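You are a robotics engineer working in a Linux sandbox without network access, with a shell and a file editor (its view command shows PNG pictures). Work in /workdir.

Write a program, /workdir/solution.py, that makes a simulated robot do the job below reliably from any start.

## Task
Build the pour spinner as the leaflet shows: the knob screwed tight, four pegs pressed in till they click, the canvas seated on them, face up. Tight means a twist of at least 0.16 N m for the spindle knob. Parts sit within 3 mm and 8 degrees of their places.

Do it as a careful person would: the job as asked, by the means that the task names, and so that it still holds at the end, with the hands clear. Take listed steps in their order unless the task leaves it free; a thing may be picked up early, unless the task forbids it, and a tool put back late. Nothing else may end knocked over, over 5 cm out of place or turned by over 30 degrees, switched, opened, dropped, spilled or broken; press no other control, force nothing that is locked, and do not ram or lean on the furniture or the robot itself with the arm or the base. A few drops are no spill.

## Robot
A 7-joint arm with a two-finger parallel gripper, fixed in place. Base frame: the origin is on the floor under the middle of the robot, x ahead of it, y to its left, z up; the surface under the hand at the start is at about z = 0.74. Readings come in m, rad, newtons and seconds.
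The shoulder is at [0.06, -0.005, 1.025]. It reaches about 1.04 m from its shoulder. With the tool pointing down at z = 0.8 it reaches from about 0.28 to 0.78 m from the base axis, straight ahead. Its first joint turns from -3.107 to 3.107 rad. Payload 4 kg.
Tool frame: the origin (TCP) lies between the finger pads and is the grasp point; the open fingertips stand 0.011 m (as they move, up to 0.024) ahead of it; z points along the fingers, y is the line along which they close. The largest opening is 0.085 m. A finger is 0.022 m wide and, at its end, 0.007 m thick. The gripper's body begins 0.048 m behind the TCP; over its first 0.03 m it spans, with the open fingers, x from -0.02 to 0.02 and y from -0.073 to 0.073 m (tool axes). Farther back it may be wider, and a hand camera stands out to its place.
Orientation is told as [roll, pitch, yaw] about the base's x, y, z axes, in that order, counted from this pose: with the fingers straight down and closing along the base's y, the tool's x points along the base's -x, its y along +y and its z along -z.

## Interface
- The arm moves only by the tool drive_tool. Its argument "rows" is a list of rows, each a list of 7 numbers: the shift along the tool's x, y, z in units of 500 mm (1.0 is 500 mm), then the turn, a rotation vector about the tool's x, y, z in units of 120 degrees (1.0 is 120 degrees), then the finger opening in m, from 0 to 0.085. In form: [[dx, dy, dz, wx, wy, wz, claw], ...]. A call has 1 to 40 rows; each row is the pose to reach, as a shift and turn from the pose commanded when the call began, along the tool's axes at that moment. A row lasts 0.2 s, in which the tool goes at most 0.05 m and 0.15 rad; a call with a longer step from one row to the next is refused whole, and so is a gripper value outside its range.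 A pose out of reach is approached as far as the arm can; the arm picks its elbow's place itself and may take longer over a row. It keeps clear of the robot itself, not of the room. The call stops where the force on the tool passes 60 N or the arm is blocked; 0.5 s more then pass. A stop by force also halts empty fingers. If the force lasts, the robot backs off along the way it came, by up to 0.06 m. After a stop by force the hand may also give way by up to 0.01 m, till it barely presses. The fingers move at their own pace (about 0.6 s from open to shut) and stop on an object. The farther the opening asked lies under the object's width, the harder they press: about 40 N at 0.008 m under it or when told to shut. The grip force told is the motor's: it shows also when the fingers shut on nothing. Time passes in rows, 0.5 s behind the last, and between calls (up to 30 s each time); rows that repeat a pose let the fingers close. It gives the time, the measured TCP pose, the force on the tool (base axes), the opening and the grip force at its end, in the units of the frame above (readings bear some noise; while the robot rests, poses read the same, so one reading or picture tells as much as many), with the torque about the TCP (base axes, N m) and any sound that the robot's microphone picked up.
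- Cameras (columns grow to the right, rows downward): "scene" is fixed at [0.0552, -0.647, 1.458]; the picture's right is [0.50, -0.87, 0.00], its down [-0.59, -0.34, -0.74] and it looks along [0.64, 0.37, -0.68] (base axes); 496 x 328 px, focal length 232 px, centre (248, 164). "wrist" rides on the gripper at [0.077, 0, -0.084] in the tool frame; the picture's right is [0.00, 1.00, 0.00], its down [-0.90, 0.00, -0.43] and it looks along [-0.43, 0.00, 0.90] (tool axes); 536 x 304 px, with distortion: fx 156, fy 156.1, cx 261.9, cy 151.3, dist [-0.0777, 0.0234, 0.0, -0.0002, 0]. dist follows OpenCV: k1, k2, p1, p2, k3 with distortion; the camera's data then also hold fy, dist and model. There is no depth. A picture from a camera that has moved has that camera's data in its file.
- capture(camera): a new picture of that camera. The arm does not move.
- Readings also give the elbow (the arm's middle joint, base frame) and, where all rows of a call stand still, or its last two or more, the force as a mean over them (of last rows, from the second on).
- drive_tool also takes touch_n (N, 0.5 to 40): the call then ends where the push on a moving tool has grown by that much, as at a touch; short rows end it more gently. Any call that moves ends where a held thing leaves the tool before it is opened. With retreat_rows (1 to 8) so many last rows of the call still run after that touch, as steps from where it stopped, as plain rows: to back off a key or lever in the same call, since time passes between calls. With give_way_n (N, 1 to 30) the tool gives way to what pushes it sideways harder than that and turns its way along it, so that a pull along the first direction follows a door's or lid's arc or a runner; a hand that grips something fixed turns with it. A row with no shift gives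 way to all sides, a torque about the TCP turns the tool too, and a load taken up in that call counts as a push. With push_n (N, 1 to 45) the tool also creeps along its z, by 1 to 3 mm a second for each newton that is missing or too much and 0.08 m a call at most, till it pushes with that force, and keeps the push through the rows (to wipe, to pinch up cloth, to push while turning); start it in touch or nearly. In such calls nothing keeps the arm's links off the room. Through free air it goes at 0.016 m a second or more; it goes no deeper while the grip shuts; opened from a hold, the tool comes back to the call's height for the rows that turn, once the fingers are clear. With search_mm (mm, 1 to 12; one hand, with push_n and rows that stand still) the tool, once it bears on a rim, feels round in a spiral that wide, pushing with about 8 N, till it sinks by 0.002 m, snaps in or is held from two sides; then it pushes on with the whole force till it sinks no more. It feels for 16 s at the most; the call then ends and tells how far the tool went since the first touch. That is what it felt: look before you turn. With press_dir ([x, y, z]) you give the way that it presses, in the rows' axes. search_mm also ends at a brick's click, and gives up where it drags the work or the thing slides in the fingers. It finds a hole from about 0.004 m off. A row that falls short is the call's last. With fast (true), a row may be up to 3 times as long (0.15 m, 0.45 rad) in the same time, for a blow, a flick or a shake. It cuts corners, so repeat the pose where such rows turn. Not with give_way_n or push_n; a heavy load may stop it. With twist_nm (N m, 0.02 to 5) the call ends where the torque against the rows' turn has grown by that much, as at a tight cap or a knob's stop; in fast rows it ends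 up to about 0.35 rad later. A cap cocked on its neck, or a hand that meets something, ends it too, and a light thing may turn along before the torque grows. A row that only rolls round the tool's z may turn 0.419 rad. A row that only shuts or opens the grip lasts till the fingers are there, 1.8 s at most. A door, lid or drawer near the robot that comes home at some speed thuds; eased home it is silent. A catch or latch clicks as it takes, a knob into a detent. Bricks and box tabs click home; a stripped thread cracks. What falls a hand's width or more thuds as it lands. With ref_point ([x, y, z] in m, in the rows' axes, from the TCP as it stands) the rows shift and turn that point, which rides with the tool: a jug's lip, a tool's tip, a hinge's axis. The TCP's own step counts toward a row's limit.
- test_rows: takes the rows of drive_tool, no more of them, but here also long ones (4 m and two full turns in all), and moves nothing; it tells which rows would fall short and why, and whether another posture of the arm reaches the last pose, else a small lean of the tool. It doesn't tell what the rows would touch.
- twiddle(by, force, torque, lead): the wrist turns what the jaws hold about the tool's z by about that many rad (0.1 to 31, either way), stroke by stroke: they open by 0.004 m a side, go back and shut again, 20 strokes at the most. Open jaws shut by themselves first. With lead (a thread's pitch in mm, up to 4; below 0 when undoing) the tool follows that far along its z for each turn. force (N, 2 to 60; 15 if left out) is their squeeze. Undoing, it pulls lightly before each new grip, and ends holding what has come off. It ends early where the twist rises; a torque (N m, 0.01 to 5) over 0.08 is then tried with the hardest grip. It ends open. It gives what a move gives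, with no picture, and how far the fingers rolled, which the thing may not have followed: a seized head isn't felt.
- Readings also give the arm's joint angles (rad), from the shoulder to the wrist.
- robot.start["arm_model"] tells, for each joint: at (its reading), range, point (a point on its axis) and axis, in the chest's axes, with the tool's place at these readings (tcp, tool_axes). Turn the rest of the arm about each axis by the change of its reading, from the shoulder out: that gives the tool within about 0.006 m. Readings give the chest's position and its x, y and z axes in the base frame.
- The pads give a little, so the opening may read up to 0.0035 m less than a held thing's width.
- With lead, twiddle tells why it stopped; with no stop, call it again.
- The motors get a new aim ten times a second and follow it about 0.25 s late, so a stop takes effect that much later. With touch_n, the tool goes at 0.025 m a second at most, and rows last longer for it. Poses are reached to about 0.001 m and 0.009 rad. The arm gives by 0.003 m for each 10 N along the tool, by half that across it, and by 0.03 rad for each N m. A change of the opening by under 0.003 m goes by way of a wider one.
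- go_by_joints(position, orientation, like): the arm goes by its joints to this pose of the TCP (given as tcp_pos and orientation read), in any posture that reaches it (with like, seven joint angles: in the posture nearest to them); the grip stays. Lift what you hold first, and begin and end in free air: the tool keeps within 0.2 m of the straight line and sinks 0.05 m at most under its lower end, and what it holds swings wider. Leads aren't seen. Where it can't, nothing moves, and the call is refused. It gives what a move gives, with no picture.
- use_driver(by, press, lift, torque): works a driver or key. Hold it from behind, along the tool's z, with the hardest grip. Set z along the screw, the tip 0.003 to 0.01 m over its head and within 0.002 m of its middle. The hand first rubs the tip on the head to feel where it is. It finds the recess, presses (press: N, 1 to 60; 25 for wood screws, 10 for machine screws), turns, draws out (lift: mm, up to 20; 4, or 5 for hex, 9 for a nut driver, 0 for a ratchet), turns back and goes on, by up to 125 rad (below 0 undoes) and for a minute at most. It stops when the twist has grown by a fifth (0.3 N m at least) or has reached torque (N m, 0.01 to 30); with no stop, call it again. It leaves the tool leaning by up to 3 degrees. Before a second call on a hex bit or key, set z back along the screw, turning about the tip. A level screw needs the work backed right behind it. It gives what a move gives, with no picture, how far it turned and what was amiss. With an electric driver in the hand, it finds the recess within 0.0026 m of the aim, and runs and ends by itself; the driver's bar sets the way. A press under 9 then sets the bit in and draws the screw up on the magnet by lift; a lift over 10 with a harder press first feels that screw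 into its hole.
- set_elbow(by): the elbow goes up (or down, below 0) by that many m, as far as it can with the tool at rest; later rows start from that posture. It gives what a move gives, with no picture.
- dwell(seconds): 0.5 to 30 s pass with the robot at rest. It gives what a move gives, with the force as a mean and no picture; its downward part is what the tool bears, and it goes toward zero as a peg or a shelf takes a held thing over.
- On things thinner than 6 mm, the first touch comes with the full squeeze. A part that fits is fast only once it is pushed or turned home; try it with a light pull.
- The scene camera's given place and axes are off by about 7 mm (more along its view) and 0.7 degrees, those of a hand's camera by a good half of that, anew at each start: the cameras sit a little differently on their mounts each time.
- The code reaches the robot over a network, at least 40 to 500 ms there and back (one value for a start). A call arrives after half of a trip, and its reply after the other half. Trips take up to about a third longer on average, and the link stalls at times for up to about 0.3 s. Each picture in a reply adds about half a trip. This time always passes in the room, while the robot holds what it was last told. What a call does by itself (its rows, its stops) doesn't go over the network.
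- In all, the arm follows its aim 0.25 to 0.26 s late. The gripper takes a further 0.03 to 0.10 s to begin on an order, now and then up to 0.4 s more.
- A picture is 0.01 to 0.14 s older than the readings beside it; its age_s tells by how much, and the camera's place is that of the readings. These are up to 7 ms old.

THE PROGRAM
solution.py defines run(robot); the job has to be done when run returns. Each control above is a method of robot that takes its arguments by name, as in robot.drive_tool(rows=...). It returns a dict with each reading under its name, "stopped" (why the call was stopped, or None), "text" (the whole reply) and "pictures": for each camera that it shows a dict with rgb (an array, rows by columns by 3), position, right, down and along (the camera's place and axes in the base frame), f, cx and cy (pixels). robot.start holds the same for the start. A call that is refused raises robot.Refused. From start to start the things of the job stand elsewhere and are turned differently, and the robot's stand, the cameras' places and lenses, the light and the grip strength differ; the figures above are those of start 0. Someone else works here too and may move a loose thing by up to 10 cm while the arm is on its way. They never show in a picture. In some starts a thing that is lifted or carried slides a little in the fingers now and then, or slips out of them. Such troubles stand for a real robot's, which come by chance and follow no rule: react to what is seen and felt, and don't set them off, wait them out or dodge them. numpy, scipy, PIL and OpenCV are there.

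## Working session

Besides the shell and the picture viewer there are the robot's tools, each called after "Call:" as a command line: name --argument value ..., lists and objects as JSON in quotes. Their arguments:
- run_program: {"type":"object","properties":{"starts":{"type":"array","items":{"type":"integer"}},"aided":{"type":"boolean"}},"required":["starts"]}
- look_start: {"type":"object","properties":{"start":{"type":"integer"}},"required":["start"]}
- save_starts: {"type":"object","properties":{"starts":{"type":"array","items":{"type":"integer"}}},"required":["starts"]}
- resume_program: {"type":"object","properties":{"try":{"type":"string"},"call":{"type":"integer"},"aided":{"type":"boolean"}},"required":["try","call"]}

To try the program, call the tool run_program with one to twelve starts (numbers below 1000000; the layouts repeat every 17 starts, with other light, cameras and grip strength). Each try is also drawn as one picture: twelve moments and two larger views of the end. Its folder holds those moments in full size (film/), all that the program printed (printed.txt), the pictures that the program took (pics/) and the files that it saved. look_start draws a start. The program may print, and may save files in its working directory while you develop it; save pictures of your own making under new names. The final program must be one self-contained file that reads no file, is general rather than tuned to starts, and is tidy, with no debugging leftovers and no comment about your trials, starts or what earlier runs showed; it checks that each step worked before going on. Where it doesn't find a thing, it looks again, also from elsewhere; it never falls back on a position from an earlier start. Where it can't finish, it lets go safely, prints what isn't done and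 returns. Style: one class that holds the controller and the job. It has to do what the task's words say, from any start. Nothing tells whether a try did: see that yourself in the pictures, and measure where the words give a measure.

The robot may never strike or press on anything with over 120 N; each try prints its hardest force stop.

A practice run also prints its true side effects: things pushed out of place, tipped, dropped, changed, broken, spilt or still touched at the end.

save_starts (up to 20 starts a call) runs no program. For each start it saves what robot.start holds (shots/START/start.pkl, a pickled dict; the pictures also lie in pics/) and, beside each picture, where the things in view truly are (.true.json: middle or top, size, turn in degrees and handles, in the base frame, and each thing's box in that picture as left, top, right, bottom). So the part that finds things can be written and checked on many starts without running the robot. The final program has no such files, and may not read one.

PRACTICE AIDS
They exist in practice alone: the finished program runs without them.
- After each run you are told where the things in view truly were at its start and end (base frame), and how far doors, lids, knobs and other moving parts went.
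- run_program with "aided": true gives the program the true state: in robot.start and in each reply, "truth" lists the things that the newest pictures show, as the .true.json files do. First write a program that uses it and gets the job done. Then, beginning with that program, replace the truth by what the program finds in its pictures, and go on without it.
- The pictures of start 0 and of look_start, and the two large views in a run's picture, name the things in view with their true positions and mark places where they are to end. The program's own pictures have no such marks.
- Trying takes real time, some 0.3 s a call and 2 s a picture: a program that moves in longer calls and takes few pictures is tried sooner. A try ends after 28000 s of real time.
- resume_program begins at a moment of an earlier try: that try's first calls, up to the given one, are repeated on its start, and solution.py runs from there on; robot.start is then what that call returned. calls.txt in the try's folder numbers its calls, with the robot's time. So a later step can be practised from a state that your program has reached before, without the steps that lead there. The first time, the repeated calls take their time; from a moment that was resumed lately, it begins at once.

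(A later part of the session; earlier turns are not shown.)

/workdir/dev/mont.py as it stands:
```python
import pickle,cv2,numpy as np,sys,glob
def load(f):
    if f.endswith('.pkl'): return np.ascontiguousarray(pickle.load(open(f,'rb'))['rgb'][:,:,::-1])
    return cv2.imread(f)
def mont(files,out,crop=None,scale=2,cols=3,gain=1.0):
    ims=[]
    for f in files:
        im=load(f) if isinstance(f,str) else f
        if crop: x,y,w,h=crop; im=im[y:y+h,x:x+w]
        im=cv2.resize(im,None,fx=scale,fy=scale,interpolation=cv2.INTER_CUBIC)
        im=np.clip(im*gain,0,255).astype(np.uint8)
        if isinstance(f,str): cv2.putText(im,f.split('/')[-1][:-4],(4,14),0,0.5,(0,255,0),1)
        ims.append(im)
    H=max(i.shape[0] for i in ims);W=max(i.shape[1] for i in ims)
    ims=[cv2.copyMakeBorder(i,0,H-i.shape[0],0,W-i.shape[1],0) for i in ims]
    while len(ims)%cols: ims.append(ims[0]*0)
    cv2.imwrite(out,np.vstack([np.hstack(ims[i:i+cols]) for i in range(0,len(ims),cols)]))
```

```bash
cd /workdir && cat dev/mk dev/dbg.py dev/L dev/lib.py dev/res; ls runs | tail -20; ls runs/017_126* | head -20
```

```text
#!/bin/bash
# mk [clean] : builds solution.py
cd /workdir; cat src/[a-y]_*.py > solution.py; [ "$1" = clean ] || cat dev/dbg.py $1 >> solution.py; python -m py_compile solution.py; wc -l solution.py

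# ======== debugging wrapper (development only) ========
import pickle, builtins, time, traceback, functools
np.set_printoptions(precision=4, suppress=True, linewidth=220)
_log = open('log.txt', 'w')
def LOG(*a): builtins.print(*a, file=_log, flush=True)
def print(*a): LOG('PRINT', *a); builtins.print(*a)
_N = {'ball bearing':'bearing','hub disc':'hub','brass collar':'collar','blue spinner arm':'blue arm','orange spinner arm':'orange arm','spindle knob':'knob','canvas peg':'peg','square canvas':'canvas','peg rack':'rack','canvas rest':'rest','spinner base':'tray'}
class Rec:
    def __init__(s, r): s.r = r; s.start = r.start; s.Refused = r.Refused; s.n = 0; s.canvas = False; s.pics = 0; s.truth = r.start.get('truth'); s.f = open('calls.pkl', 'wb'); pickle.dump(r.start, s.f)
    def __getattr__(s, k):
        def f(**kw):
            s.n += 1
            try: rep = getattr(s.r, k)(**kw)
            except s.Refused as e: LOG('REFUSED', k, e); raise
            pickle.dump((k, kw, rep), s.f); s.f.flush()
            if k == 'capture': s.truth = rep.get('truth'); s.pics += 1
            else:
                odd = {a: b for a, b in rep.items() if not a.startswith('stopped') and a not in ('mean force','tcp_pos','orientation','ft_force','moment','grip_width','gripper_force','stops so far','time_s','text','pictures','truth','joint angles','elbow','chest position','chest axes',"joints allow a turn about the tool's z of")}
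                LOG(f'    #{s.n}', k[:5], len(kw.get('rows', ())), {a: b for a, b in kw.items() if a != 'rows'} or '', rep.get('tcp_pos'), 'F', rep.get('ft_force'), rep.get('moment') if 'touch_n' in kw or s.canvas else '', 'w', rep.get('grip_width'), 't', rep.get('time_s'), (rep.get('stopped') or '')[:70], odd or '')
            return rep
        return f
def true_of(b, name, pose):
    kind = 'peg' if name.startswith('peg') else name
    h = SHAPES[kind].points[:, 2].max() if kind != 'tray' else 0.09
    c = carry(pose, h / 2 * UP)
    L = [t for t in b.robot.truth or [] if _N.get(t['name']) == kind]
    if not L: return f'{name} at {c.round(4)} tilt {np.degrees(tilt_of(pose)):.1f}'
    t = min(L, key=lambda t: length(np.array(t['centre']) - c)); e = (c - np.array(t['centre']) - 0.0005 * UP) * 1000
    y = f" yawerr {np.degrees(wrap(bearing_of(pose[:3,0])-np.radians(t['yaw']),np.pi/2)):.1f}" if kind.endswith('arm') or kind == 'canvas' else ''
    return f"{name} true {t['centre']} err {e.round(1)} tilt {np.degrees(tilt_of(pose)):.1f}/{t['tilt']}{y}"
_fit = fit; _last = [None]
def fit(*a, **k): r = _fit(*a, **k); _last[0] = r; return r
def sup(): return f'sup {_last[0].support:.2f}/{_last[0].seen:.0f}'
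def hook(name, after=None, before=None):
    if not hasattr(SpinnerBuilder, name): return
    f = getattr(SpinnerBuilder, name)
    def g(s, *a, **k):
        if before: LOG(before(s, *a))
        t0 = time.process_time(); r = f(s, *a, **k); dt = time.process_time() - t0
        if after: LOG(after(s, r, *a), f'[{dt:.0f}s]' if dt > 3 else '')
        return r
    setattr(SpinnerBuilder, name, g)
def _look(s, r):
    pickle.dump(dict(things={k: v.pose for k, v in s.things.items()}, held=s.held and (s.held.name, s.held.pose), truth=s.robot.truth, grey=s.grey, mount=s.mount, tool=s.tool, width=s.width, call=s.robot.n, done=list(s.done)), open(f'v{s.robot.pics:03d}.pkl', 'wb'))
    return f'  look v{s.robot.pics} #{s.robot.n}' + (' ' + true_of(s, 'canvas', s.tool @ s.held.pose) if s.held and s.held.name == 'canvas' else '')
hook('look', _look)
hook('survey', lambda s, r: 'SURVEY mount ' + str((s.mount[:3, 3] * 1000).round(1)) + '\n' + '\n'.join(f'  {k} {t.pose[:3,3].round(3)} {getattr(t,"score",0):.2f}' for k, t in s.things.items()))
hook('confirm', lambda s, r, n, v: f'  confirm {r} {sup()} ' + true_of(s, n, s.things[n].pose))
hook('check_in_hand', lambda s, r, v: f'  in hand {sup()} {(s.held.pose[:3,3]*1000).round(1)} ' + true_of(s, s.held.name, s.tool @ s.held.pose), lambda s, v: f'  prior         {(s.held.pose[:3,3]*1000).round(1)} ' + true_of(s, s.held.name, s.tool @ s.held.pose))
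hook('find_spindle', lambda s, r, v: f'  spindle {sup()} {r[:2]} ' + true_of(s, 'tray', s.things['tray'].pose))
hook('find_rotor', lambda s, r, v: f'  rotor {r} {sup()} yaw {np.degrees(bearing_of(s.things["blue arm"].pose[:3,0])):.1f} ' + true_of(s, 'blue arm', s.things['blue arm'].pose))
hook('height_on_spindle', lambda s, r, n, v: f'  height {r and round(r*1000,1)} ' + true_of(s, n, s.things[n].pose))
hook('choose_grip', lambda s, r, n, *a: f'  grip {n} direct {r[1]} cost {r[0].cost:.2f} lean {np.degrees(tilt_of(-r[0].tool)):.0f} open {r[0].opening:.3f} posture {np.round(posture(s.shoulder,r[0].tool),2)}')
hook('spot', lambda s, r, n, *a: f'  spot {n} {[(t.pose[:3,3].round(3),round(t.score,2),round(tilt_of(t.pose),1)) for t in r]}')
hook('touch', lambda s, r, *a: f'  touch {r}' + (f' z {(s.tool@s.held.pose)[2,3]-TABLE:.4f}' if s.held else ''))
hook('canvas_seated', lambda s, r, seat: f'  seated {r} {sup()} off {((s.things["canvas"].pose-seat)[:3,3]*1000).round(1)} ' + true_of(s, 'canvas', s.things['canvas'].pose))
for _n in ('stack', 'press_peg', 'search', 'put_down', 'by_joints', 'lay_canvas'): hook(_n, None, lambda s, *a, n=_n: f'== {n} {a[0] if a and isinstance(a[0],str) else ""} #{s.robot.n}')
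_lc = SpinnerBuilder.lay_canvas
def lay_canvas(s, n): s.robot.canvas = True; return _lc(s, n)
SpinnerBuilder.lay_canvas = lay_canvas
def run(robot):
    b = SpinnerBuilder(Rec(robot))
    try: b.build()
    except Exception: LOG(traceback.format_exc()); raise
    LOG('END', b.done, 'cpu', time.process_time())
#!/bin/bash
# L start [all] : newest log of that start
cd /workdir; d=$(ls -d runs/*_start$1 | tail -1); if [ -n "$2" ]; then cat $d/log.txt; else grep -v -e '^    #' -e '  look' $d/log.txt; fi | cut -c1-200
import sys,pickle,json,glob,time,os
exec(compile(''.join(open(f).read() for f in sorted(glob.glob('/workdir/src/[a-y]_*.py'))),'all.py','exec'))
sys.path.insert(0,'/workdir/dev')
from mont import mont
np.set_printoptions(precision=4, suppress=True, linewidth=200)
def V(pic):
    if isinstance(pic,str): pic=pickle.load(open(pic,'rb'))
    v=make_view(pic,frame(pic['tcp'],pic['R']) if 'dist' in pic else None,pic.get('width') or 0.085); v.truth=pic.get('truth'); return v
def mount_of(x): x=np.array(x)*1e-3; return frame(x[:3],turn(x[3:6]))
M0=mount_of([-1.74,0.7,6.99,1.04,1.08,2.84])
def draw(v,things,scale=5,pad=12,gamma=0.7,size=None):
    U=[sight_lines(v,b,p)[1] for b,p in things]
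    A=np.vstack(U+[project(v,things[0][1][:3,3][None])]); lo=np.floor(A.min(0)-pad).astype(int); hi=np.ceil(A.max(0)+pad).astype(int)
    if size: scale=size/max(hi-lo)
    M=np.array([[scale,0,-lo[0]*scale],[0,scale,-lo[1]*scale]],float)
    im=cv2.warpAffine(v.rgb[:,:,::-1],M,tuple(((hi-lo)*scale).astype(int).tolist()),flags=cv2.INTER_CUBIC)
    im=(np.clip(im/255,0,1)**gamma*255).astype(np.uint8)
    for u in U:
        for q in np.round((u-lo)*scale).astype(int): cv2.rectangle(im,tuple(q.tolist()),tuple((q+(scale>3)).tolist()),(0,255,0),-1)
    return im
NAMES={'ball bearing':'bearing','hub disc':'hub','brass collar':'collar','blue spinner arm':'blue arm','orange spinner arm':'orange arm','spindle knob':'knob','canvas peg':'peg','square canvas':'canvas','peg rack':'rack','canvas rest':'rest','spinner base':'tray'}
def surveys():
    D=pickle.load(open('/workdir/dev/surveys.pkl','rb'))
    for n,d in D.items():
        d['vs']=[mounted(V(p),d['M']) for p in d['pics'] if p['cam']=='wrist']
        d['area']=(0.26,0.98,d['T'][1]-0.52,d['T'][1]+0.62)
    return D
def top(im): return np.ascontiguousarray(np.clip(im[::-1,::-1,::-1],0,255).astype(np.uint8))
def load_run(run):
    d=sorted(glob.glob(f'/workdir/runs/{run}*'))[-1]; f=open(d+'/calls.pkl','rb'); out=[pickle.load(f)]
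    try:
        while True: out.append(pickle.load(f))
    except EOFError: pass
    return d,out
def look_at(run,v):
    d,calls=load_run(run); st=pickle.load(open(f'{d}/v{v:03d}.pkl','rb'))
    view=mounted(make_view(calls[st['call']][2]['pictures']['wrist'],st['tool'],st['width']),st['mount'])
    return view,st
#!/usr/bin/env python
"""res RUN V [code-file] : builds solution.py that goes on from the state at that look"""
import sys,pickle,subprocess,numpy as np,glob
run,v=sys.argv[1],int(sys.argv[2])
d=pickle.load(open(glob.glob(f'/workdir/runs/{run}*/v{v:03d}.pkl')[0],'rb'))
L=lambda a: np.round(a,6).tolist()
st=dict(things={k:L(p) for k,p in d['things'].items()},held=d['held'] and (d['held'][0],L(d['held'][1])),grey=L(d['grey']),mount=L(d['mount']),done=d['done'],width=d['width'],tool=L(d['tool']))
code=open(sys.argv[3]).read() if len(sys.argv)>3 else 'def go(b): b.assemble()\n'
open('/tmp/tail.py','w').write(f'''
ST={st!r}
def thing_of(k,p):
    p=np.array(p); u,_,vt=np.linalg.svd(p[:3,:3]); p[:3,:3]=u@vt
    kind=k.split()[0] if k.startswith(('peg','bottle')) else k
    t=Record(body=slab(0.33,0.44,0.15) if k=='leaflet' else SHAPES[kind],pose=p,floor=TABLE+0.04*(k=='canvas'))
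    if kind in LOOKS: t.look=LOOKS['lying peg' if kind=='peg' and tilt_of(p)>1 else kind]
    return t
{code}
def run(robot):
    r=Rec(robot); r.start=dict(robot.start); r.start.setdefault('arm_model',dict(point=[[0.06,-0.005,0],[0,0,0]]))
    b=SpinnerBuilder(r); b.shoulder=np.array([0.06,-0.005,1.025])
    b.things={{k:thing_of(k,p) for k,p in ST['things'].items()}}; b.mount=np.array(ST['mount']); b.grey=np.array(ST['grey']); b.done=list(ST['done']); b.claw=ST['width']
    if ST['held']: b.held=Record(name=ST['held'][0],thing=thing_of(ST['held'][0],np.eye(4)),pose=np.array(ST['held'][1]),width=ST['width']); b.claw=0.0
    try: go(b)
    except Exception: LOG(traceback.format_exc()); raise
    LOG('END',b.done)
''')
subprocess.run(['/workdir/dev/mk','/tmp/tail.py']); print('call',d['call'])
013_start109
013_start110
014_start102
014_start103
014_start106
014_start108
014_start111
014_start112
014_start113
014_start114
014_start115
014_start116
014_start117
014_start118
015_start111
016_start111
017_start120
017_start121
017_start126
017_start128ls: cannot access 'runs/017_126*': No such file or directory
```

```bash
cd /workdir && ls runs/017_start126 | head -30; ls runs/017_start126/pics | head; dev/L 126 all | sed -n 1,400p | cut -c1-170 | grep -v -e '^    #.*F \[.*\]  w 0.085' | head -230
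```

```text
calls.pkl
calls.txt
film
film.png
log.txt
pics
printed.txt
solution.py
v001.pkl
v002.pkl
v003.pkl
v004.pkl
v005.pkl
v006.pkl
v007.pkl
v008.pkl
v009.pkl
v010.pkl
v011.pkl
v012.pkl
v013.pkl
v014.pkl
v015.pkl
v016.pkl
v017.pkl
v018.pkl
v019.pkl
v020.pkl
v021.pkl
v022.pkl
000_scene.json
000_scene.png
000_wrist.json
000_wrist.png
002_wrist.json
002_wrist.png
005_wrist.json
005_wrist.png
007_wrist.json
007_wrist.png
    #1 drive 11  [0.5118, 0.0486, 0.9513] F [0.8, -0.8, -0.5]  w 0.0848 t 3.2  
  look v1 #2 
    #3 drive 9  [0.5638, -0.0181, 0.9397] F [-1.2, 0.2, -0.5]  w 0.0848 t 6.3  
  look v2 #4 
    #5 drive 11  [0.3941, 0.2119, 0.9602] F [-0.5, -0.4, -0.6]  w 0.0848 t 10.0  
  look v3 #6 
    #7 drive 6  [0.594, 0.2112, 0.9685] F [0.1, 0.1, -0.3]  w 0.0848 t 12.5  
  look v4 #8 
    #9 drive 7  [0.5937, -0.0222, 0.9722] F [0.2, 0.8, 0.1]  w 0.0848 t 15.3  
  look v5 #10 
    #11 drive 7  [0.3936, -0.0485, 0.962] F [0.8, -0.6, 1.1]  w 0.0848 t 18.0  
  look v6 #12 
    #13 drive 10  [0.5338, -0.1882, 0.9492] F [0.1, -0.2, -0.1]  w 0.0848 t 21.3  
  look v7 #14 
    #15 drive 9  [0.3902, -0.2897, 0.9607] F [-0.2, -0.7, -0.3]  w 0.0848 t 24.5  
  look v8 #16 
    #17 drive 7  [0.5745, -0.2875, 0.972] F [-0.1, 1.2, 0.2]  w 0.0848 t 27.2  
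  look v9 #18 
    #19 drive 5  [0.553, -0.4422, 0.9706] F [-0.1, 0.0, -1.1]  w 0.0848 t 29.6  
  look v10 #20 
    #21 drive 6  [0.3709, -0.4595, 0.96] F [-1.2, 0.4, 0.8]  w 0.0848 t 32.2  
  look v11 #22 
  spot canvas [(array([ 0.638, -0.496,  0.781]), np.float64(0.87), 0.0)] 
  spot rack [(array([ 0.606, -0.36 ,  0.74 ]), np.float64(0.84), 0.0)] [5s]
  spot bearing [(array([0.891, 0.057, 0.74 ]), np.float64(0.8), 0.0)] 
  spot hub [(array([0.443, 0.219, 0.74 ]), np.float64(0.73), 0.0)] 
  spot blue arm [(array([0.343, 0.123, 0.74 ]), np.float64(0.84), 0.0)] [5s]
  spot orange arm [(array([0.552, 0.093, 0.74 ]), np.float64(0.87), 0.0)] [5s]
  spot collar [(array([0.539, 0.002, 0.74 ]), np.float64(0.83), 0.0)] 
  spot knob [(array([0.63 , 0.294, 0.74 ]), np.float64(0.75), 0.0)] 
  spot peg 1 [(array([ 0.427, -0.241,  0.74 ]), np.float64(0.75), 0.0), (array([ 0.437, -0.196,  0.74 ]), np.float64(0.7), 0.0), (array([ 0.419, -0.295,  0.74 ]), np.floa
SURVEY mount [-2.5  3.4 -4.2]
  tray [ 0.621 -0.17   0.74 ] 0.00
  leaflet [ 0.983 -0.28   0.799] 0.00
  bottle 0 [0.911 0.189 0.74 ] 0.00
  bottle 1 [0.927 0.269 0.74 ] 0.00
  bottle 2 [0.951 0.281 0.74 ] 0.00
  bottle 3 [0.963 0.285 0.74 ] 0.00
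  canvas [ 0.638 -0.496  0.781] 0.87
  rack [ 0.606 -0.36   0.74 ] 0.84
  bearing [0.891 0.057 0.74 ] 0.80
  hub [0.443 0.219 0.74 ] 0.73
  blue arm [0.343 0.123 0.74 ] 0.84
  orange arm [0.552 0.093 0.74 ] 0.87
  collar [0.539 0.002 0.74 ] 0.83
  knob [0.63  0.294 0.74 ] 0.75
  peg 1 [ 0.427 -0.241  0.74 ] 0.75
  peg 2 [ 0.437 -0.196  0.74 ] 0.70
  peg 3 [ 0.419 -0.295  0.74 ] 0.67
  peg 4 [ 0.376 -0.249  0.74 ] 0.64
  rest [ 0.638 -0.496  0.74 ] 0.00 [42s]
== stack bearing #22
  grip bearing direct True cost 0.75 lean 24 open 0.052 posture [ 0.7   0.84 -0.1 ] 
    #23 drive 20  [0.8629, 0.056, 0.8904] F [-0.1, -0.1, -0.3]  w 0.0522 t 67.5  
    #24 drive 2  [0.8633, 0.0604, 0.8231] F [0.1, -0.8, 0.2]  w 0.0522 t 68.8  
  look v12 #25 
  confirm True sup 0.91/236 bearing true [0.891, 0.057, 0.745] err [-1.2 -0.2  0.5] tilt 0.0/0 
    #26 drive 1  [0.8769, 0.0577, 0.7939] F [-0.8, 0.1, 0.3]  w 0.0522 t 71.1  
    #27 drive 1  [0.8735, 0.0559, 0.7896] F [-0.2, -0.5, 0.1]  w 0.052 t 72.9  
    #28 drive 1  [0.8735, 0.0559, 0.7899] F [-0.4, -0.3, 0.0]  w 0.0522 t 73.8  
    #29 drive 1  [0.8744, 0.0575, 0.7897] F [-0.6, -0.3, -0.1]  w 0.0522 t 74.8  
    #30 drive 3 {'touch_n': 4} [0.8841, 0.0557, 0.7665] F [0.3, 0.1, -0.2] [0.0, -0.01, -0.01] w 0.0519 t 76.6  
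  touch False 
    #31 drive 1  [0.8836, 0.0568, 0.7673] F [0.4, 1.1, 0.2]  w 0.0525 t 77.6  
    #32 drive 1  [0.8836, 0.0567, 0.7672] F [-0.8, 1.0, 0.3]  w 0.0334 t 79.3  
    #33 drive 3  [0.8839, 0.0552, 0.8084] F [0.6, -0.4, -1.2]  w 0.0334 t 80.7  
    #34 drive 11  [0.6127, -0.1649, 0.8713] F [0.6, -0.4, -0.7]  w 0.0334 t 83.9  
  look v13 #35 
  prior         [-5.2  0.  26.9] bearing true [0.618, -0.17, 0.849] err [-0.8  0.8  0.6] tilt 0.4/0
  in hand sup 0.82/317 [-4.7  0.9 26.4] bearing true [0.618, -0.17, 0.849] err [-1.2 -0.1  1.2] tilt 0.6/0 
  spindle sup 0.65/644 [ 0.6207 -0.1705] tray true [0.621, -0.17, 0.785] err [-0.3 -0.5  0. ] tilt 0.0/0 
    #36 drive 1  [0.617, -0.1653, 0.8598] F [0.7, -1.5, -1.1]  w 0.0334 t 85.4  
    #37 drive 1  [0.6169, -0.1652, 0.8602] F [0.8, 0.5, -0.3]  w 0.0334 t 86.4  
    #38 drive 1  [0.617, -0.1654, 0.8609] F [0.1, -0.3, -1.4]  w 0.0334 t 87.4  
    #39 drive 7 {'touch_n': 5} [0.6164, -0.1645, 0.7972] F [0.1, -0.9, -0.1] [0.02, 0.02, 0.01] w 0.0334 t 91.3 stopped in row 7: the force on the tool changed by as much
  touch True z 0.0307 
    #40 drive 1  [0.6165, -0.1653, 0.7971] F [-0.2, -0.7, -0.7]  w 0.0452 t 92.5  
    #41 drive 3  [0.6007, -0.1506, 0.8426] F [0.3, 1.0, 0.6]  w 0.0452 t 94.0  
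  look v14 #43 
  spindle sup 0.62/671 [ 0.6207 -0.1705] tray true [0.621, -0.17, 0.785] err [-0.3 -0.5  0. ] tilt 0.0/0 
  height 1.3 bearing true [0.621, -0.17, 0.775] err [-0.3 -0.2  1.8] tilt 0.0/0 
== stack hub #43
  grip hub direct True cost 0.00 lean 0 open 0.068 posture [0.44 0.55 0.  ] 
    #44 drive 12  [0.4436, 0.2173, 0.8184] F [-0.8, 0.2, -1.1]  w 0.068 t 101.5  
  look v15 #45 
  confirm True sup 0.70/227 hub true [0.443, 0.219, 0.747] err [-0.2 -0.5  0. ] tilt 0.0/0 
    #46 drive 1  [0.4436, 0.2174, 0.7879] F [-0.3, 0.3, -0.8]  w 0.068 t 103.0  
    #47 drive 1  [0.4421, 0.2183, 0.788] F [0.9, 0.6, 0.1]  w 0.068 t 104.0  
    #48 drive 1  [0.4421, 0.2182, 0.7879] F [0.1, -0.4, 0.6]  w 0.068 t 104.9  
    #49 drive 1  [0.4417, 0.2192, 0.7879] F [0.0, 0.2, 0.6]  w 0.068 t 105.9  
    #50 drive 3 {'touch_n': 4} [0.4436, 0.2196, 0.7627] F [0.2, -0.2, 0.4] [-0.01, 0.04, -0.02] w 0.068 t 107.9  
  touch False 
    #51 drive 1  [0.4426, 0.2191, 0.7627] F [0.5, -0.4, 0.0]  w 0.068 t 108.8  
    #52 drive 1  [0.4422, 0.2189, 0.7637] F [-0.9, 0.2, 2.3]  w 0.0001 t 110.2  
    #53 drive 1  [0.4422, 0.219, 0.7627] F [0.2, -0.2, 0.5]  w 0.0684 t 111.6  
    #54 drive 1  [0.4426, 0.2179, 0.7642] F [-0.6, 0.0, 0.8]  w 0.0684 t 112.6  
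    #55 drive 3  [0.442, 0.2193, 0.8162] F [-0.9, 0.1, 0.7]  w 0.0684 t 114.0  
  grip hub direct True cost 0.00 lean 0 open 0.068 posture [0.44 0.55 0.  ] 
    #56 drive 2  [0.4442, 0.2183, 0.8231] F [0.1, -0.2, 0.1]  w 0.0684 t 116.4  
  look v16 #57 
  confirm False sup 0.03/221 hub true [0.512, 0.225, 0.747] err [-69.2  -6.5   0. ] tilt 0.0/0 
  spot hub [(array([0.511, 0.225, 0.74 ]), np.float64(0.67), 0.0)] 
  grip hub direct True cost 0.00 lean 0 open 0.068 posture [0.51 0.69 0.06] 
    #58 drive 2  [0.5121, 0.2249, 0.8243] F [-0.1, -0.1, 0.7]  w 0.0684 t 120.1  
  look v17 #59 
  confirm True sup 0.68/220 hub true [0.512, 0.225, 0.747] err [-1.  -1.1  0. ] tilt 0.0/0 
    #60 drive 1  [0.5103, 0.2239, 0.7875] F [-1.2, -0.8, -0.5]  w 0.0684 t 121.6  
    #61 drive 1  [0.5101, 0.2238, 0.7876] F [0.4, -0.3, 0.6]  w 0.0682 t 122.6  
    #62 drive 1  [0.5109, 0.2241, 0.7873] F [-0.4, 0.4, -0.4]  w 0.0681 t 123.6  
    #63 drive 3 {'touch_n': 4} [0.5121, 0.2241, 0.7624] F [-0.7, -0.4, -0.2] [-0.07, -0.01, 0.01] w 0.0677 t 125.3  
  touch False 
    #64 drive 1  [0.5109, 0.2239, 0.7626] F [-0.6, -0.8, 0.1]  w 0.0685 t 126.3  
    #65 drive 1  [0.5107, 0.2239, 0.7629] F [0.2, 0.8, -0.4]  w 0.0521 t 128.0  
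    #66 drive 3  [0.5104, 0.2249, 0.804] F [0.4, -0.4, 0.4]  w 0.0521 t 129.6  
    #67 drive 15  [0.6197, -0.1703, 0.8673] F [-0.1, 0.6, -1.0]  w 0.0521 t 134.4  
  look v18 #68 
  prior         [ 0.2  0.  22.4] hub true [0.621, -0.171, 0.852] err [-1.1  0.6 -0.6] tilt 0.4/0
  in hand sup 0.66/250 [ 1.2  0.6 21. ] hub true [0.621, -0.171, 0.852] err [-0.4 -0.2  0.8] tilt 0.4/0 
  spindle sup 0.69/770 [ 0.6207 -0.1706] tray true [0.621, -0.17, 0.785] err [-0.3 -0.6  0. ] tilt 0.0/0 
    #69 drive 1  [0.6192, -0.1703, 0.8565] F [-1.0, -0.4, -0.3]  w 0.0521 t 136.0  
    #70 drive 1  [0.6197, -0.1693, 0.8564] F [-0.5, -0.4, 0.0]  w 0.0521 t 136.9  
    #71 drive 6 {'touch_n': 5} [0.6201, -0.1696, 0.8036] F [-2.4, -1.2, 1.5] [-0.05, 0.1, -0.01] w 0.0521 t 140.2 stopped in row 6: the force on the tool changed by as mu
  touch True z 0.0421 
    #72 drive 1  [0.622, -0.168, 0.8036] F [-0.8, -0.2, 0.4]  w 0.0647 t 141.4  
    #73 drive 3  [0.6225, -0.1687, 0.8533] F [-0.1, -1.0, 0.2]  w 0.0647 t 143.0  
  look v19 #75 
  spindle sup 0.65/699 [ 0.6206 -0.1704] tray true [0.621, -0.17, 0.785] err [-0.4 -0.4  0. ] tilt 0.0/0 
  height 3.9 hub true [0.621, -0.17, 0.788] err [ 0.1 -0.5  3.9] tilt 0.0/0 
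== stack blue arm #75
  grip blue arm direct True cost 0.39 lean 8 open 0.038 posture [0.32 0.39 0.57] 
    #76 drive 13  [0.3381, 0.1047, 0.8245] F [0.2, -0.2, -0.2]  w 0.0377 t 150.2  
  look v20 #77 
  confirm True sup 0.88/358 blue arm true [0.344, 0.123, 0.747] err [-0.7 -0.8  0. ] tilt 0.0/0 yawerr -0.2 
    #78 drive 1  [0.3385, 0.1003, 0.7905] F [0.1, 0.4, 0.3]  w 0.0377 t 151.6  
    #79 drive 1  [0.3373, 0.0998, 0.7918] F [-0.6, -0.3, 0.0]  w 0.0377 t 152.6  
    #80 drive 1  [0.3372, 0.0999, 0.7925] F [0.5, 0.0, 0.8]  w 0.0377 t 153.6  
    #81 drive 1  [0.3359, 0.0993, 0.7926] F [0.7, -0.9, -0.6]  w 0.0377 t 154.6  
    #82 drive 3 {'touch_n': 4} [0.3347, 0.0973, 0.7682] F [0.0, -0.2, 0.2] [0.0, 0.04, -0.01] w 0.0377 t 156.4  
  touch False 
    #83 drive 1  [0.3348, 0.0971, 0.7685] F [-0.7, -0.1, 0.1]  w 0.0377 t 157.3  
    #84 drive 1  [0.3352, 0.0974, 0.7685] F [-0.4, -0.4, 1.5]  w 0.0219 t 158.7  
    #85 drive 3  [0.3341, 0.0973, 0.8072] F [-0.1, 0.4, -0.2]  w 0.0219 t 160.3  
    #86 drive 20  [0.5662, -0.1009, 0.8734] F [0.2, -0.5, -0.7]  w 0.0219 t 166.1  
    #87 drive 4  [0.6204, -0.1448, 0.8749] F [0.3, 0.5, -1.5]  w 0.0219 t 167.6  
  look v21 #88 
  prior         [29.7  0.  24.1] blue arm true [0.62, -0.171, 0.854] err [ 0.2  0.1 -0.6] tilt 0.2/0 yawerr -0.0
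  in hand sup 0.84/270 [29.4  0.8 23.1] blue arm true [0.62, -0.171, 0.854] err [-0.6  0.3  0.5] tilt 0.3/0 yawerr -0.1 
  spindle sup 0.54/637 [ 0.62   -0.1705] tray true [0.621, -0.17, 0.785] err [-1.  -0.5  0. ] tilt 0.0/0 
    #89 drive 1  [0.6205, -0.1444, 0.8629] F [-0.2, 0.8, -0.1]  w 0.0219 t 169.1  
    #90 drive 5 {'touch_n': 5} [0.6214, -0.1436, 0.8231] F [-0.1, 0.5, 0.7] [0.03, -0.05, -0.02] w 0.0219 t 171.9 stopped in row 5: the force on the tool changed by as mu
  touch True z 0.0556 
    #91 drive 1  [0.6214, -0.1437, 0.8231] F [-0.3, 0.1, 0.0]  w 0.0338 t 173.1  
    #92 drive 3  [0.6214, -0.1507, 0.8719] F [-0.5, 0.4, -0.8]  w 0.0338 t 174.5  
  look v22 #94 
  spindle sup 0.61/715 [ 0.6207 -0.1705] tray true [0.621, -0.17, 0.785] err [-0.3 -0.5  0. ] tilt 0.0/0 
  height 0.6 blue arm true [0.621, -0.17, 0.802] err [-0.6 -0.5  0.6] tilt 0.0/0 yawerr 0.1 
== stack orange arm #94
  grip orange arm direct True cost 0.03 lean 0 open 0.038 posture [ 0.48  0.64 -0.69] 
    #95 drive 9  [0.5282, 0.1071, 0.8283] F [-0.4, -0.2, -0.1]  w 0.0384 t 182.1  
  look v23 #96 
  confirm True sup 0.89/361 orange arm true [0.552, 0.092, 0.747] err [-0.8  0.3  0. ] tilt 0.0/0 yawerr 0.2 
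    #97 drive 1  [0.5268, 0.1052, 0.7913] F [-0.4, -0.4, -1.1]  w 0.0384 t 183.6  
    #98 drive 1  [0.5268, 0.1045, 0.7915] F [-0.1, -0.3, 0.5]  w 0.0384 t 184.5  
    #99 drive 1  [0.5262, 0.1047, 0.7915] F [0.0, -0.3, 0.1]  w 0.0384 t 185.5  
    #100 drive 3 {'touch_n': 4} [0.5262, 0.104, 0.766] F [0.0, -0.9, 1.0] [0.0, 0.02, -0.05] w 0.0384 t 187.3  
  touch False 
    #101 drive 1  [0.5261, 0.1051, 0.7664] F [-0.1, -0.9, -0.2]  w 0.0384 t 188.4  
    #102 drive 1  [0.5261, 0.105, 0.7664] F [-0.6, 0.1, 0.3]  w 0.0222 t 189.6  
    #103 drive 3  [0.5245, 0.106, 0.8055] F [0.5, 0.2, 0.2]  w 0.0222 t 191.0  
    #104 drive 10  [0.5912, -0.1705, 0.8682] F [0.7, 1.0, -1.1]  w 0.0222 t 193.9  
  look v24 #105 
  prior         [28.2  0.  25.9] orange arm true [0.62, -0.171, 0.849] err [-0.7  0.4 -0.3] tilt 0.3/0 yawerr -0.2
  in hand sup 0.91/280 [27.9  1.  25.6] orange arm true [0.62, -0.171, 0.849] err [-1.  -0.5  0.1] tilt 0.3/0 yawerr -0.3 
  spindle sup 0.59/627 [ 0.6211 -0.1705] tray true [0.621, -0.17, 0.785] err [ 0.1 -0.5  0. ] tilt 0.0/0 
  rotor True sup 0.89/391 yaw -89.8 blue arm true [0.621, -0.17, 0.802] err [-0.2 -0.5  0.4] tilt 0.5/0 yawerr 0.2 
    #106 drive 1  [0.5932, -0.1701, 0.8611] F [0.2, -0.5, -0.4]  w 0.0222 t 195.5  
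    #107 drive 5 {'touch_n': 5} [0.5925, -0.1697, 0.8211] F [-1.3, 0.2, -0.2] [0.03, -0.04, 0.02] w 0.0222 t 198.4 stopped in row 5: the force on the tool changed by as m
  touch True z 0.0550 
    #108 drive 1  [0.5932, -0.1692, 0.8209] F [-0.2, 0.3, 0.7]  w 0.0343 t 199.5  
    #109 drive 3  [0.595, -0.1694, 0.8709] F [-0.4, -0.7, -0.2]  w 0.0343 t 200.9  
  look v25 #111 
  spindle sup 0.62/721 [ 0.6206 -0.1706] tray true [0.621, -0.17, 0.785] err [-0.4 -0.6  0. ] tilt 0.0/0 
  height -0.0 orange arm true [0.621, -0.17, 0.802] err [-0.6  0.  -0. ] tilt 0.0/0 yawerr 0.2 
== stack collar #111
  grip collar direct True cost 0.00 lean 0 open 0.043 posture [ 0.48  0.64 -0.  ] 
    #112 drive 7  [0.5377, 0.0002, 0.8252] F [-0.8, 0.3, -0.9]  w 0.0431 t 206.8  
  look v26 #113 
  confirm True sup 0.85/128 collar true [0.539, 0.002, 0.745] err [-0.6  0.3  0. ] tilt 0.0/0 
    #114 drive 1  [0.5401, 0.0014, 0.7902] F [0.2, 0.6, 1.1]  w 0.0431 t 208.2  
    #115 drive 1  [0.5382, 0.0023, 0.7917] F [-0.9, 0.2, -1.1]  w 0.0431 t 209.2  
    #116 drive 3 {'touch_n': 4} [0.5389, 0.003, 0.7672] F [0.3, 0.0, -0.4] [-0.02, 0.02, 0.03] w 0.0431 t 211.8  
  touch False 
    #117 drive 1  [0.5377, 0.0026, 0.766] F [-0.6, -0.1, -1.1]  w 0.0431 t 212.8  
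    #118 drive 1  [0.5379, 0.0022, 0.7663] F [0.2, -0.4, 0.3]  w 0.0256 t 215.2  
    #119 drive 3  [0.5369, 0.0015, 0.8062] F [0.3, 0.3, 0.1]  w 0.0256 t 216.6  
    #120 drive 7  [0.6204, -0.1705, 0.8717] F [-0.3, -1.3, -0.3]  w 0.0256 t 219.2  
  look v27 #121 
  prior         [ 0.5  0.  25.8] collar true [0.622, -0.171, 0.851] err [-1.2  0.4 -0.6] tilt 0.3/0
  in hand sup 0.70/123 [ 0.2  0.4 25.9] collar true [0.622, -0.171, 0.851] err [-1.5  0.1 -0.7] tilt 0.5/0 
  spindle sup 0.72/741 [ 0.6206 -0.1705] tray true [0.621, -0.17, 0.785] err [-0.4 -0.5  0. ] tilt 0.0/0 
    #122 drive 1  [0.6206, -0.1699, 0.8619] F [0.0, -0.3, 0.1]  w 0.0256 t 220.7  
    #123 drive 4 {'touch_n': 5} [0.6197, -0.1694, 0.8349] F [0.4, 0.6, 0.7] [0.0, 0.01, -0.01] w 0.0256 t 223.0 stopped in row 4: the force on the tool changed by as much
  touch True z 0.0685 
    #124 drive 1  [0.6198, -0.1693, 0.8339] F [-0.3, 0.9, -0.1]  w 0.0375 t 224.1  
    #125 drive 3  [0.6215, -0.1723, 0.8834] F [0.5, -0.5, 0.1]  w 0.0375 t 225.5  
    #126 drive 2  [0.5932, -0.1621, 0.8957] F [-1.0, -0.6, -1.0]  w 0.0848 t 226.9  
  look v28 #127 
  spindle sup 0.61/781 [ 0.6206 -0.1703] tray true [0.621, -0.17, 0.785] err [-0.4 -0.3  0. ] tilt 0.0/0 
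  height 1.5 collar true [0.621, -0.17, 0.814] err [-0.3 -0.   1.5] tilt 0.0/0 
== stack knob #127
  grip knob direct True cost 0.00 lean 0 open 0.050 posture [0.64 1.06 0.05] 
    #128 drive 14  [0.631, 0.2936, 0.8253] F [0.4, -0.2, 0.4]  w 0.05 t 232.7  
  look v29 #129 
  confirm True sup 0.64/195 knob true [0.63, 0.293, 0.749] err [-0.7 -1.2 -0.2] tilt 0.0/0 
    #130 drive 1  [0.6282, 0.2936, 0.7896] F [0.0, 1.0, -1.0]  w 0.05 t 234.2  
    #131 drive 1  [0.6281, 0.292, 0.7901] F [0.4, -0.1, -0.7]  w 0.05 t 235.2  
    #132 drive 1  [0.6293, 0.2913, 0.7903] F [0.7, 0.1, -0.2]  w 0.05 t 236.2  
    #133 drive 3 {'touch_n': 4} [0.6284, 0.2914, 0.7648] F [-0.6, -0.8, -0.1] [0.0, -0.01, 0.0] w 0.05 t 237.9  
  touch False 
    #134 drive 1  [0.629, 0.2915, 0.7659] F [0.6, 0.3, 0.0]  w 0.05 t 238.9  
    #135 drive 1  [0.6291, 0.2916, 0.7662] F [0.5, -0.7, 0.3]  w 0.0323 t 240.1  
    #136 drive 3  [0.6274, 0.2927, 0.8069] F [0.5, 0.3, -0.3]  w 0.0323 t 241.5  
    #137 drive 14  [0.6218, -0.173, 0.874] F [0.5, -0.5, -1.2]  w 0.0323 t 245.2  
  look v30 #138 
  prior         [ 0.3  0.  25.7] knob true [0.622, -0.174, 0.857] err [ 0.2  1.  -0.4] tilt 0.3/1
  in hand sup 0.55/201 [-2.   0.6 25.3] knob true [0.622, -0.174, 0.857] err [-2.2  1.  -0. ] tilt 0.2/1 
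  spindle sup 0.70/744 [ 0.6207 -0.1702] tray true [0.621, -0.17, 0.785] err [-0.3 -0.2  0. ] tilt 0.0/0 
    #139 drive 1  [0.6238, -0.1705, 0.8624] F [-0.7, 0.5, -0.7]  w 0.0323 t 246.7  
    #140 drive 1  [0.6237, -0.1704, 0.8612] F [0.5, 0.0, 0.0]  w 0.0323 t 247.7  
    #141 drive 1  [0.6226, -0.1695, 0.8611] F [-0.3, 0.3, -0.4]  w 0.0323 t 248.7  
```

View /workdir/start0/pics/000_scene.png

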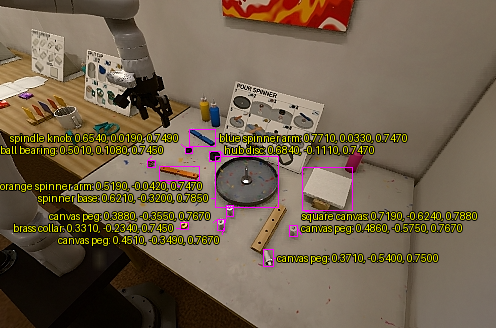

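```bash
cd /workdir && dev/L 126 all | sed -n '/#138/,$p' | cut -c1-175 | head -130
```

```text
  look v30 #138 
  prior         [ 0.3  0.  25.7] knob true [0.622, -0.174, 0.857] err [ 0.2  1.  -0.4] tilt 0.3/1
  in hand sup 0.55/201 [-2.   0.6 25.3] knob true [0.622, -0.174, 0.857] err [-2.2  1.  -0. ] tilt 0.2/1 
  spindle sup 0.70/744 [ 0.6207 -0.1702] tray true [0.621, -0.17, 0.785] err [-0.3 -0.2  0. ] tilt 0.0/0 
    #139 drive 1  [0.6238, -0.1705, 0.8624] F [-0.7, 0.5, -0.7]  w 0.0323 t 246.7  
    #140 drive 1  [0.6237, -0.1704, 0.8612] F [0.5, 0.0, 0.0]  w 0.0323 t 247.7  
    #141 drive 1  [0.6226, -0.1695, 0.8611] F [-0.3, 0.3, -0.4]  w 0.0323 t 248.7  
    #142 drive 1  [0.6222, -0.1698, 0.86] F [0.0, 0.3, -0.6]  w 0.0323 t 249.8  
    #143 drive 2 {'touch_n': 5} [0.6226, -0.1699, 0.8561] F [-0.4, 0.2, -0.1] [0.02, 0.07, -0.01] w 0.0323 t 251.2 stopped in row 2: the force on the tool changed by as much a
  touch True z 0.0903 
    #144 drive 1  [0.6218, -0.1708, 0.8599] F [0.2, -0.2, -0.9]  w 0.0323 t 252.2  
    #145 drive 2  [0.6229, -0.169, 0.8709] F [-0.1, -0.6, -0.7]  w 0.0323 t 253.5  
  look v31 #146 
  prior         [-2.   0.6 25.3] knob true [0.623, -0.169, 0.854] err [-2.1  0.  -0.1] tilt 0.2/1
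  in hand sup 0.57/194 [-1.5  0.6 24.8] knob true [0.623, -0.169, 0.854] err [-1.7 -0.1  0.4] tilt 0.1/1 
  spindle sup 0.64/743 [ 0.6207 -0.1704] tray true [0.621, -0.17, 0.785] err [-0.3 -0.4  0. ] tilt 0.0/0 
    #147 drive 1  [0.6221, -0.1694, 0.8611] F [0.5, -0.3, 0.5]  w 0.0323 t 255.0  
    #148 drive 1  [0.6222, -0.1705, 0.8612] F [-0.4, 0.0, -0.5]  w 0.0323 t 256.0  
    #149 drive 2 {'touch_n': 5} [0.6226, -0.1705, 0.8562] F [-1.1, 0.3, 0.8] [0.01, -0.02, 0.01] w 0.0323 t 257.3 stopped in row 2: the force on the tool changed by as much as
  touch True z 0.0909 
    #150 drive 1  [0.6216, -0.1696, 0.8601] F [-1.2, 0.7, -0.6]  w 0.0323 t 258.3  
    #151 drive 1  [0.6246, -0.1703, 0.8597] F [0.7, 0.2, 0.2]  w 0.0323 t 259.3  
    #152 drive 1  [0.6248, -0.1714, 0.8599] F [-0.5, -0.9, 0.1]  w 0.0323 t 260.3  
    #153 drive 2 {'touch_n': 5} [0.6251, -0.1714, 0.8563] F [0.1, 0.3, 0.8] [-0.02, -0.02, 0.03] w 0.0323 t 261.7 stopped in row 2: the force on the tool changed by as much as
  touch True z 0.0910 
    #154 drive 1  [0.6249, -0.1707, 0.8598] F [-0.8, -0.2, -0.8]  w 0.0323 t 262.9  
    #155 drive 1  [0.6196, -0.1694, 0.8597] F [0.2, 0.5, -0.4]  w 0.0323 t 263.9  
    #156 drive 2 {'touch_n': 5} [0.6203, -0.17, 0.8526] F [2.6, -0.4, 0.2] [0.06, -0.03, -0.03] w 0.0323 t 265.4 stopped in row 2: the force on the tool changed by as much as 
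  touch True z 0.0873 
    #157 twidd 0 {'by': 25, 'force': 15, 'torque': 0.24, 'lead': 1.25} [0.621, -0.17, 0.8501] F [0.5, -0.5, -0.2]  w 0.0483 t 328.8  {'fingers rolled': 15.882, 'strokes': 6}
    #158 twidd 0 {'by': 25, 'force': 15, 'torque': 0.24, 'lead': 1.25} [0.6204, -0.1698, 0.8496] F [1.1, 0.1, 0.2]  w 0.0483 t 388.1  {'fingers rolled': 12.566, 'strokes': 5}
    #159 twidd 0 {'by': 25, 'force': 15, 'torque': 0.24, 'lead': 1.25} [0.6202, -0.1704, 0.8478] F [0.1, -0.1, -0.2]  w 0.0483 t 441.2 the twist at the wrist rose to the torqu
    #160 drive 1  [0.6202, -0.1704, 0.8479] F [0.7, 0.1, -0.8]  w 0.0605 t 442.4  
    #161 drive 3  [0.6214, -0.1699, 0.8875] F [-0.2, 0.0, 0.8]  w 0.0605 t 443.8  
    #162 drive 16  [0.592, -0.1621, 0.9052] F [0.0, 0.4, 0.3]  w 0.0855 t 448.1  
  look v32 #163 
  spindle sup 0.62/838 [ 0.6206 -0.1703] tray true [0.621, -0.17, 0.785] err [-0.4 -0.3  0. ] tilt 0.0/0 
  height 3.2 knob true [0.621, -0.17, 0.828] err [-0.2 -0.4  3.5] tilt 0.0/0 
== press_peg peg 1 #163
  grip peg 1 direct True cost 0.01 lean 0 open 0.040 posture [ 0.45  0.63 -0.47] 
    #164 drive 8  [0.4268, -0.242, 0.8579] F [0.1, 0.5, 1.0]  w 0.0403 t 452.7  
  look v33 #165 
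  confirm True sup 0.68/134 peg 1 true [0.428, -0.241, 0.767] err [-0.9  0.2  0.5] tilt 0.0/0 
    #166 drive 1  [0.4289, -0.2412, 0.8238] F [1.2, -0.5, 1.1]  w 0.0408 t 454.2  
    #167 drive 1  [0.4278, -0.2409, 0.8239] F [0.1, -0.1, 0.2]  w 0.0406 t 455.1  
    #168 drive 1  [0.4265, -0.2402, 0.8241] F [-0.7, 0.5, 0.5]  w 0.0406 t 456.1  
    #169 drive 1  [0.4266, -0.2405, 0.823] F [0.1, 0.9, -0.5]  w 0.0406 t 457.1  
    #170 drive 3 {'touch_n': 4} [0.4253, -0.2414, 0.7971] F [0.5, 0.3, 0.3] [0.0, 0.02, -0.02] w 0.0406 t 458.9  
  touch False 
    #171 drive 1  [0.4268, -0.2403, 0.7975] F [0.0, -0.6, 0.3]  w 0.0406 t 459.9  
    #172 drive 1  [0.4268, -0.2403, 0.7978] F [0.0, -1.0, 0.5]  w 0.0237 t 461.1  
    #173 drive 3  [0.4267, -0.2396, 0.8383] F [-0.5, -0.6, -0.2]  w 0.0237 t 462.5  
    #174 drive 8  [0.545, -0.1703, 0.8814] F [0.6, 0.2, 0.6]  w 0.0237 t 465.2  
  look v34 #175 
  prior         [ 0.5  0.  57.3] peg 1 true [0.546, -0.17, 0.851] err [-0.4 -0.4  0.1] tilt 0.3/1
  in hand sup 0.66/175 [-0.1  0.2 57.2] peg 1 true [0.546, -0.17, 0.851] err [-1.2 -0.3  0.2] tilt 0.6/1 
  spindle sup 0.60/601 [ 0.6198 -0.1701] tray true [0.621, -0.17, 0.785] err [-1.2 -0.1  0. ] tilt 0.0/0 
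  rotor True sup 0.78/790 yaw -89.8 blue arm true [0.621, -0.17, 0.802] err [-1.  -0.1  0.5] tilt 0.8/0 yawerr 0.2 
    #176 drive 1  [0.5474, -0.1698, 0.8702] F [0.9, 0.1, 0.2]  w 0.0237 t 467.0  
    #177 drive 1  [0.5475, -0.1698, 0.8708] F [0.9, -0.6, 0.1]  w 0.0237 t 468.0  
    #178 drive 1  [0.5477, -0.1699, 0.8718] F [0.7, -0.2, -0.5]  w 0.0237 t 468.9  
    #179 drive 1  [0.5475, -0.1708, 0.8716] F [-0.6, 0.6, -0.5]  w 0.0237 t 469.9  
    #180 drive 3 {'touch_n': 2} [0.5481, -0.171, 0.8631] F [-1.1, -0.2, -0.2] [0.01, -0.04, -0.01] w 0.0237 t 471.5 stopped in row 3: the force on the tool changed by as much 
  touch True z 0.0654 
    #181 drive 2  [0.5488, -0.1712, 0.8611] F [-1.8, 0.5, 1.8]  w 0.0237 t 472.7  
    #182 drive 2  [0.5499, -0.1715, 0.8607] F [-2.9, -0.4, 3.3]  w 0.0237 t 473.9  
    #183 drive 2  [0.5501, -0.1712, 0.8592] F [-1.3, -0.8, 4.8]  w 0.0237 t 475.1  
    #184 drive 2  [0.5499, -0.1708, 0.8586] F [-1.3, -1.5, 6.7]  w 0.0237 t 476.2  
    #185 drive 2  [0.5502, -0.1708, 0.8573] F [-1.6, 0.0, 8.6]  w 0.0237 t 477.4  
    #186 drive 2  [0.5506, -0.1711, 0.8563] F [-1.1, 0.2, 9.9]  w 0.0237 t 478.6  
    #187 drive 2  [0.5515, -0.1713, 0.8562] F [-1.3, -0.2, 12.9]  w 0.0237 t 479.8  
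    #188 drive 2  [0.5512, -0.171, 0.8535] F [-2.1, -0.4, 12.2]  w 0.0237 t 481.0  {'heard': 'snap'}
    #189 drive 2  [0.5501, -0.1685, 0.8584] F [2.2, -0.7, 1.1]  w 0.0237 t 482.2  
    #190 drive 1  [0.5489, -0.1689, 0.8579] F [0.1, 0.4, -0.5]  w 0.0359 t 483.4  
    #191 drive 3  [0.5483, -0.1705, 0.9088] F [0.2, 0.3, -0.4]  w 0.0359 t 484.8  
== press_peg peg 2 #191
  grip peg 2 direct True cost 0.00 lean 0 open 0.040 posture [ 0.43  0.61 -0.04] 
    #192 drive 5  [0.4369, -0.194, 0.8577] F [-0.6, 0.5, -0.6]  w 0.0399 t 487.9  
  look v35 #193 
  confirm True sup 0.43/135 peg 2 true [0.438, -0.196, 0.767] err [-0.6 -0.8  0.5] tilt 0.0/0 
    #194 drive 1  [0.4355, -0.1954, 0.8221] F [-0.1, 0.3, 0.9]  w 0.0399 t 489.3  
    #195 drive 1  [0.4373, -0.1969, 0.8231] F [-0.3, -0.5, 0.1]  w 0.0399 t 490.3  
    #196 drive 3 {'touch_n': 4} [0.4385, -0.1982, 0.7973] F [-0.1, -0.4, 0.3] [0.01, 0.06, -0.01] w 0.0399 t 492.1  
  touch False 
    #197 drive 1  [0.4381, -0.1972, 0.7983] F [-0.5, 0.0, -0.3]  w 0.0399 t 493.1  
    #198 drive 1  [0.4381, -0.1973, 0.7982] F [0.1, -0.2, 0.1]  w 0.0233 t 494.4  
    #199 drive 3  [0.4386, -0.1984, 0.8377] F [-0.4, 0.8, -0.8]  w 0.0233 t 495.9  
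    #200 drive 9  [0.6191, -0.0974, 0.8809] F [-0.6, 0.0, -0.2]  w 0.0233 t 498.8  
  look v36 #201 
  prior         [-0.8  0.  57.7] peg 2 true [0.619, -0.097, 0.85] err [-0.7 -0.3  0.2] tilt 0.2/1
  in hand sup 0.64/176 [-1.8  0.2 57.6] peg 2 true [0.619, -0.097, 0.85] err [-1.9 -0.4  0.3] tilt 0.4/1 
  spindle sup 0.58/775 [ 0.6204 -0.1706] tray true [0.621, -0.17, 0.785] err [-0.6 -0.6  0. ] tilt 0.0/0 
  rotor True sup 0.85/881 yaw -91.6 blue arm true [0.621, -0.17, 0.802] err [-1.2 -0.1  0.1] tilt 1.2/0 yawerr 0.4 
    #202 drive 1  [0.6248, -0.0976, 0.8709] F [0.4, -0.7, 0.8]  w 0.0233 t 500.6  
    #203 drive 1  [0.6248, -0.0986, 0.8713] F [-0.3, -0.6, 0.3]  w 0.0233 t 501.5  
    #204 drive 1  [0.6238, -0.0979, 0.8702] F [-0.8, 0.1, -0.5]  w 0.0233 t 502.5  
    #205 drive 1  [0.6248, -0.0975, 0.869] F [-0.2, -1.1, 0.2]  w 0.0233 t 503.6  
    #206 drive 2 {'touch_n': 2} [0.6239, -0.0974, 0.8635] F [-0.6, -0.4, 0.0] [-0.06, 0.0, 0.01] w 0.0233 t 505.0 stopped in row 2: the force on the tool changed by as much as
  touch True z 0.0654 
    #207 drive 2  [0.6245, -0.0977, 0.8623] F [-0.3, -1.3, 2.0]  w 0.0233 t 506.2  
    #208 drive 2  [0.6246, -0.0977, 0.8607] F [-0.2, -0.7, 3.3]  w 0.0233 t 507.4  
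    #209 drive 2  [0.6243, -0.0977, 0.8602] F [0.1, -0.2, 4.5]  w 0.0233 t 508.6  
    #210 drive 2  [0.6248, -0.0978, 0.8593] F [-0.7, -1.1, 5.7]  w 0.0233 t 509.8  
    #211 drive 2  [0.6249, -0.0979, 0.8585] F [0.7, -1.6, 8.3]  w 0.0233 t 511.0  
    #212 drive 2  [0.6251, -0.0982, 0.8577] F [-0.7, 0.3, 8.2]  w 0.0233 t 512.1  
    #213 drive 2  [0.6258, -0.0981, 0.857] F [-0.5, -1.0, 10.5]  w 0.0233 t 513.3  
    #214 drive 2  [0.6253, -0.098, 0.8537] F [0.8, -1.0, 9.5]  w 0.0233 t 514.5  {'heard': 'snap'}
    #215 drive 2  [0.6227, -0.098, 0.8587] F [-0.6, -0.8, -0.7]  w 0.0233 t 515.8  
    #216 drive 1  [0.6228, -0.0981, 0.8586] F [0.4, 0.5, 0.2]  w 0.0355 t 517.0  
    #217 drive 3  [0.6226, -0.0996, 0.907] F [0.3, -0.1, -0.4]  w 0.0355 t 518.4  
== press_peg peg 3 #217
  grip peg 3 direct True cost 0.00 lean 0 open 0.040 posture [ 0.47  0.68 -0.1 ] 
    #218 drive 10  [0.4184, -0.2942, 0.8589] F [0.2, -0.4, 0.9]  w 0.0398 t 522.2  
  look v37 #219 
  confirm True sup 0.67/133 peg 3 true [0.42, -0.295, 0.767] err [-1.6  0.5  0.5] tilt 0.0/0 
    #220 drive 1  [0.4175, -0.2914, 0.8219] F [-1.4, -0.2, 0.0]  w 0.0398 t 523.6  
    #221 drive 1  [0.4186, -0.2941, 0.8224] F [-0.7, 0.3, -0.8]  w 0.0398 t 524.6  
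    #222 drive 3 {'touch_n': 4} [0.4192, -0.2956, 0.7973] F [0.2, 0.1, -0.6] [0.02, 0.03, 0.0] w 0.0398 t 526.4  
  touch False 
    #223 drive 1  [0.4192, -0.2947, 0.7987] F [0.1, 0.5, -0.1]  w 0.0398 t 527.4  
    #224 drive 1  [0.4191, -0.2946, 0.7986] F [-0.3, -0.3, -0.5]  w 0.0235 t 528.6  
    #225 drive 3  [0.4208, -0.2943, 0.8398] F [-0.2, -0.4, -0.6]  w 0.0235 t 530.0  
    #226 drive 8  [0.6184, -0.2449, 0.879] F [0.0, 0.6, -0.8]  w 0.0235 t 532.7  
  look v38 #227 
  prior         [-0.5  0.  58.1] peg 3 true [0.619, -0.245, 0.848] err [-1.3  0.5 -0.1] tilt 0.4/1
  in hand sup 0.62/172 [-0.6  0.3 57.9] peg 3 true [0.619, -0.245, 0.848] err [-1.8  0.4  0.1] tilt 0.2/1 
  spindle sup 0.64/724 [ 0.6202 -0.17  ] tray true [0.621, -0.17, 0.785] err [-0.8 -0.   0. ] tilt 0.0/0 
  rotor True sup 0.84/664 yaw -91.5 blue arm true [0.621, -0.17, 0.802] err [-1.4  0.2  0.1] tilt 0.4/0 yawerr -0.5 
    #228 drive 1  [0.619, -0.2424, 0.8697] F [0.1, -0.4, -1.0]  w 0.0235 t 534.5  
    #229 drive 2 {'touch_n': 2} [0.6177, -0.2426, 0.8633] F [0.6, -0.4, 0.5] [-0.02, 0.03, 0.03] w 0.0235 t 535.9 stopped in row 2: the force on the tool changed by as much as
```

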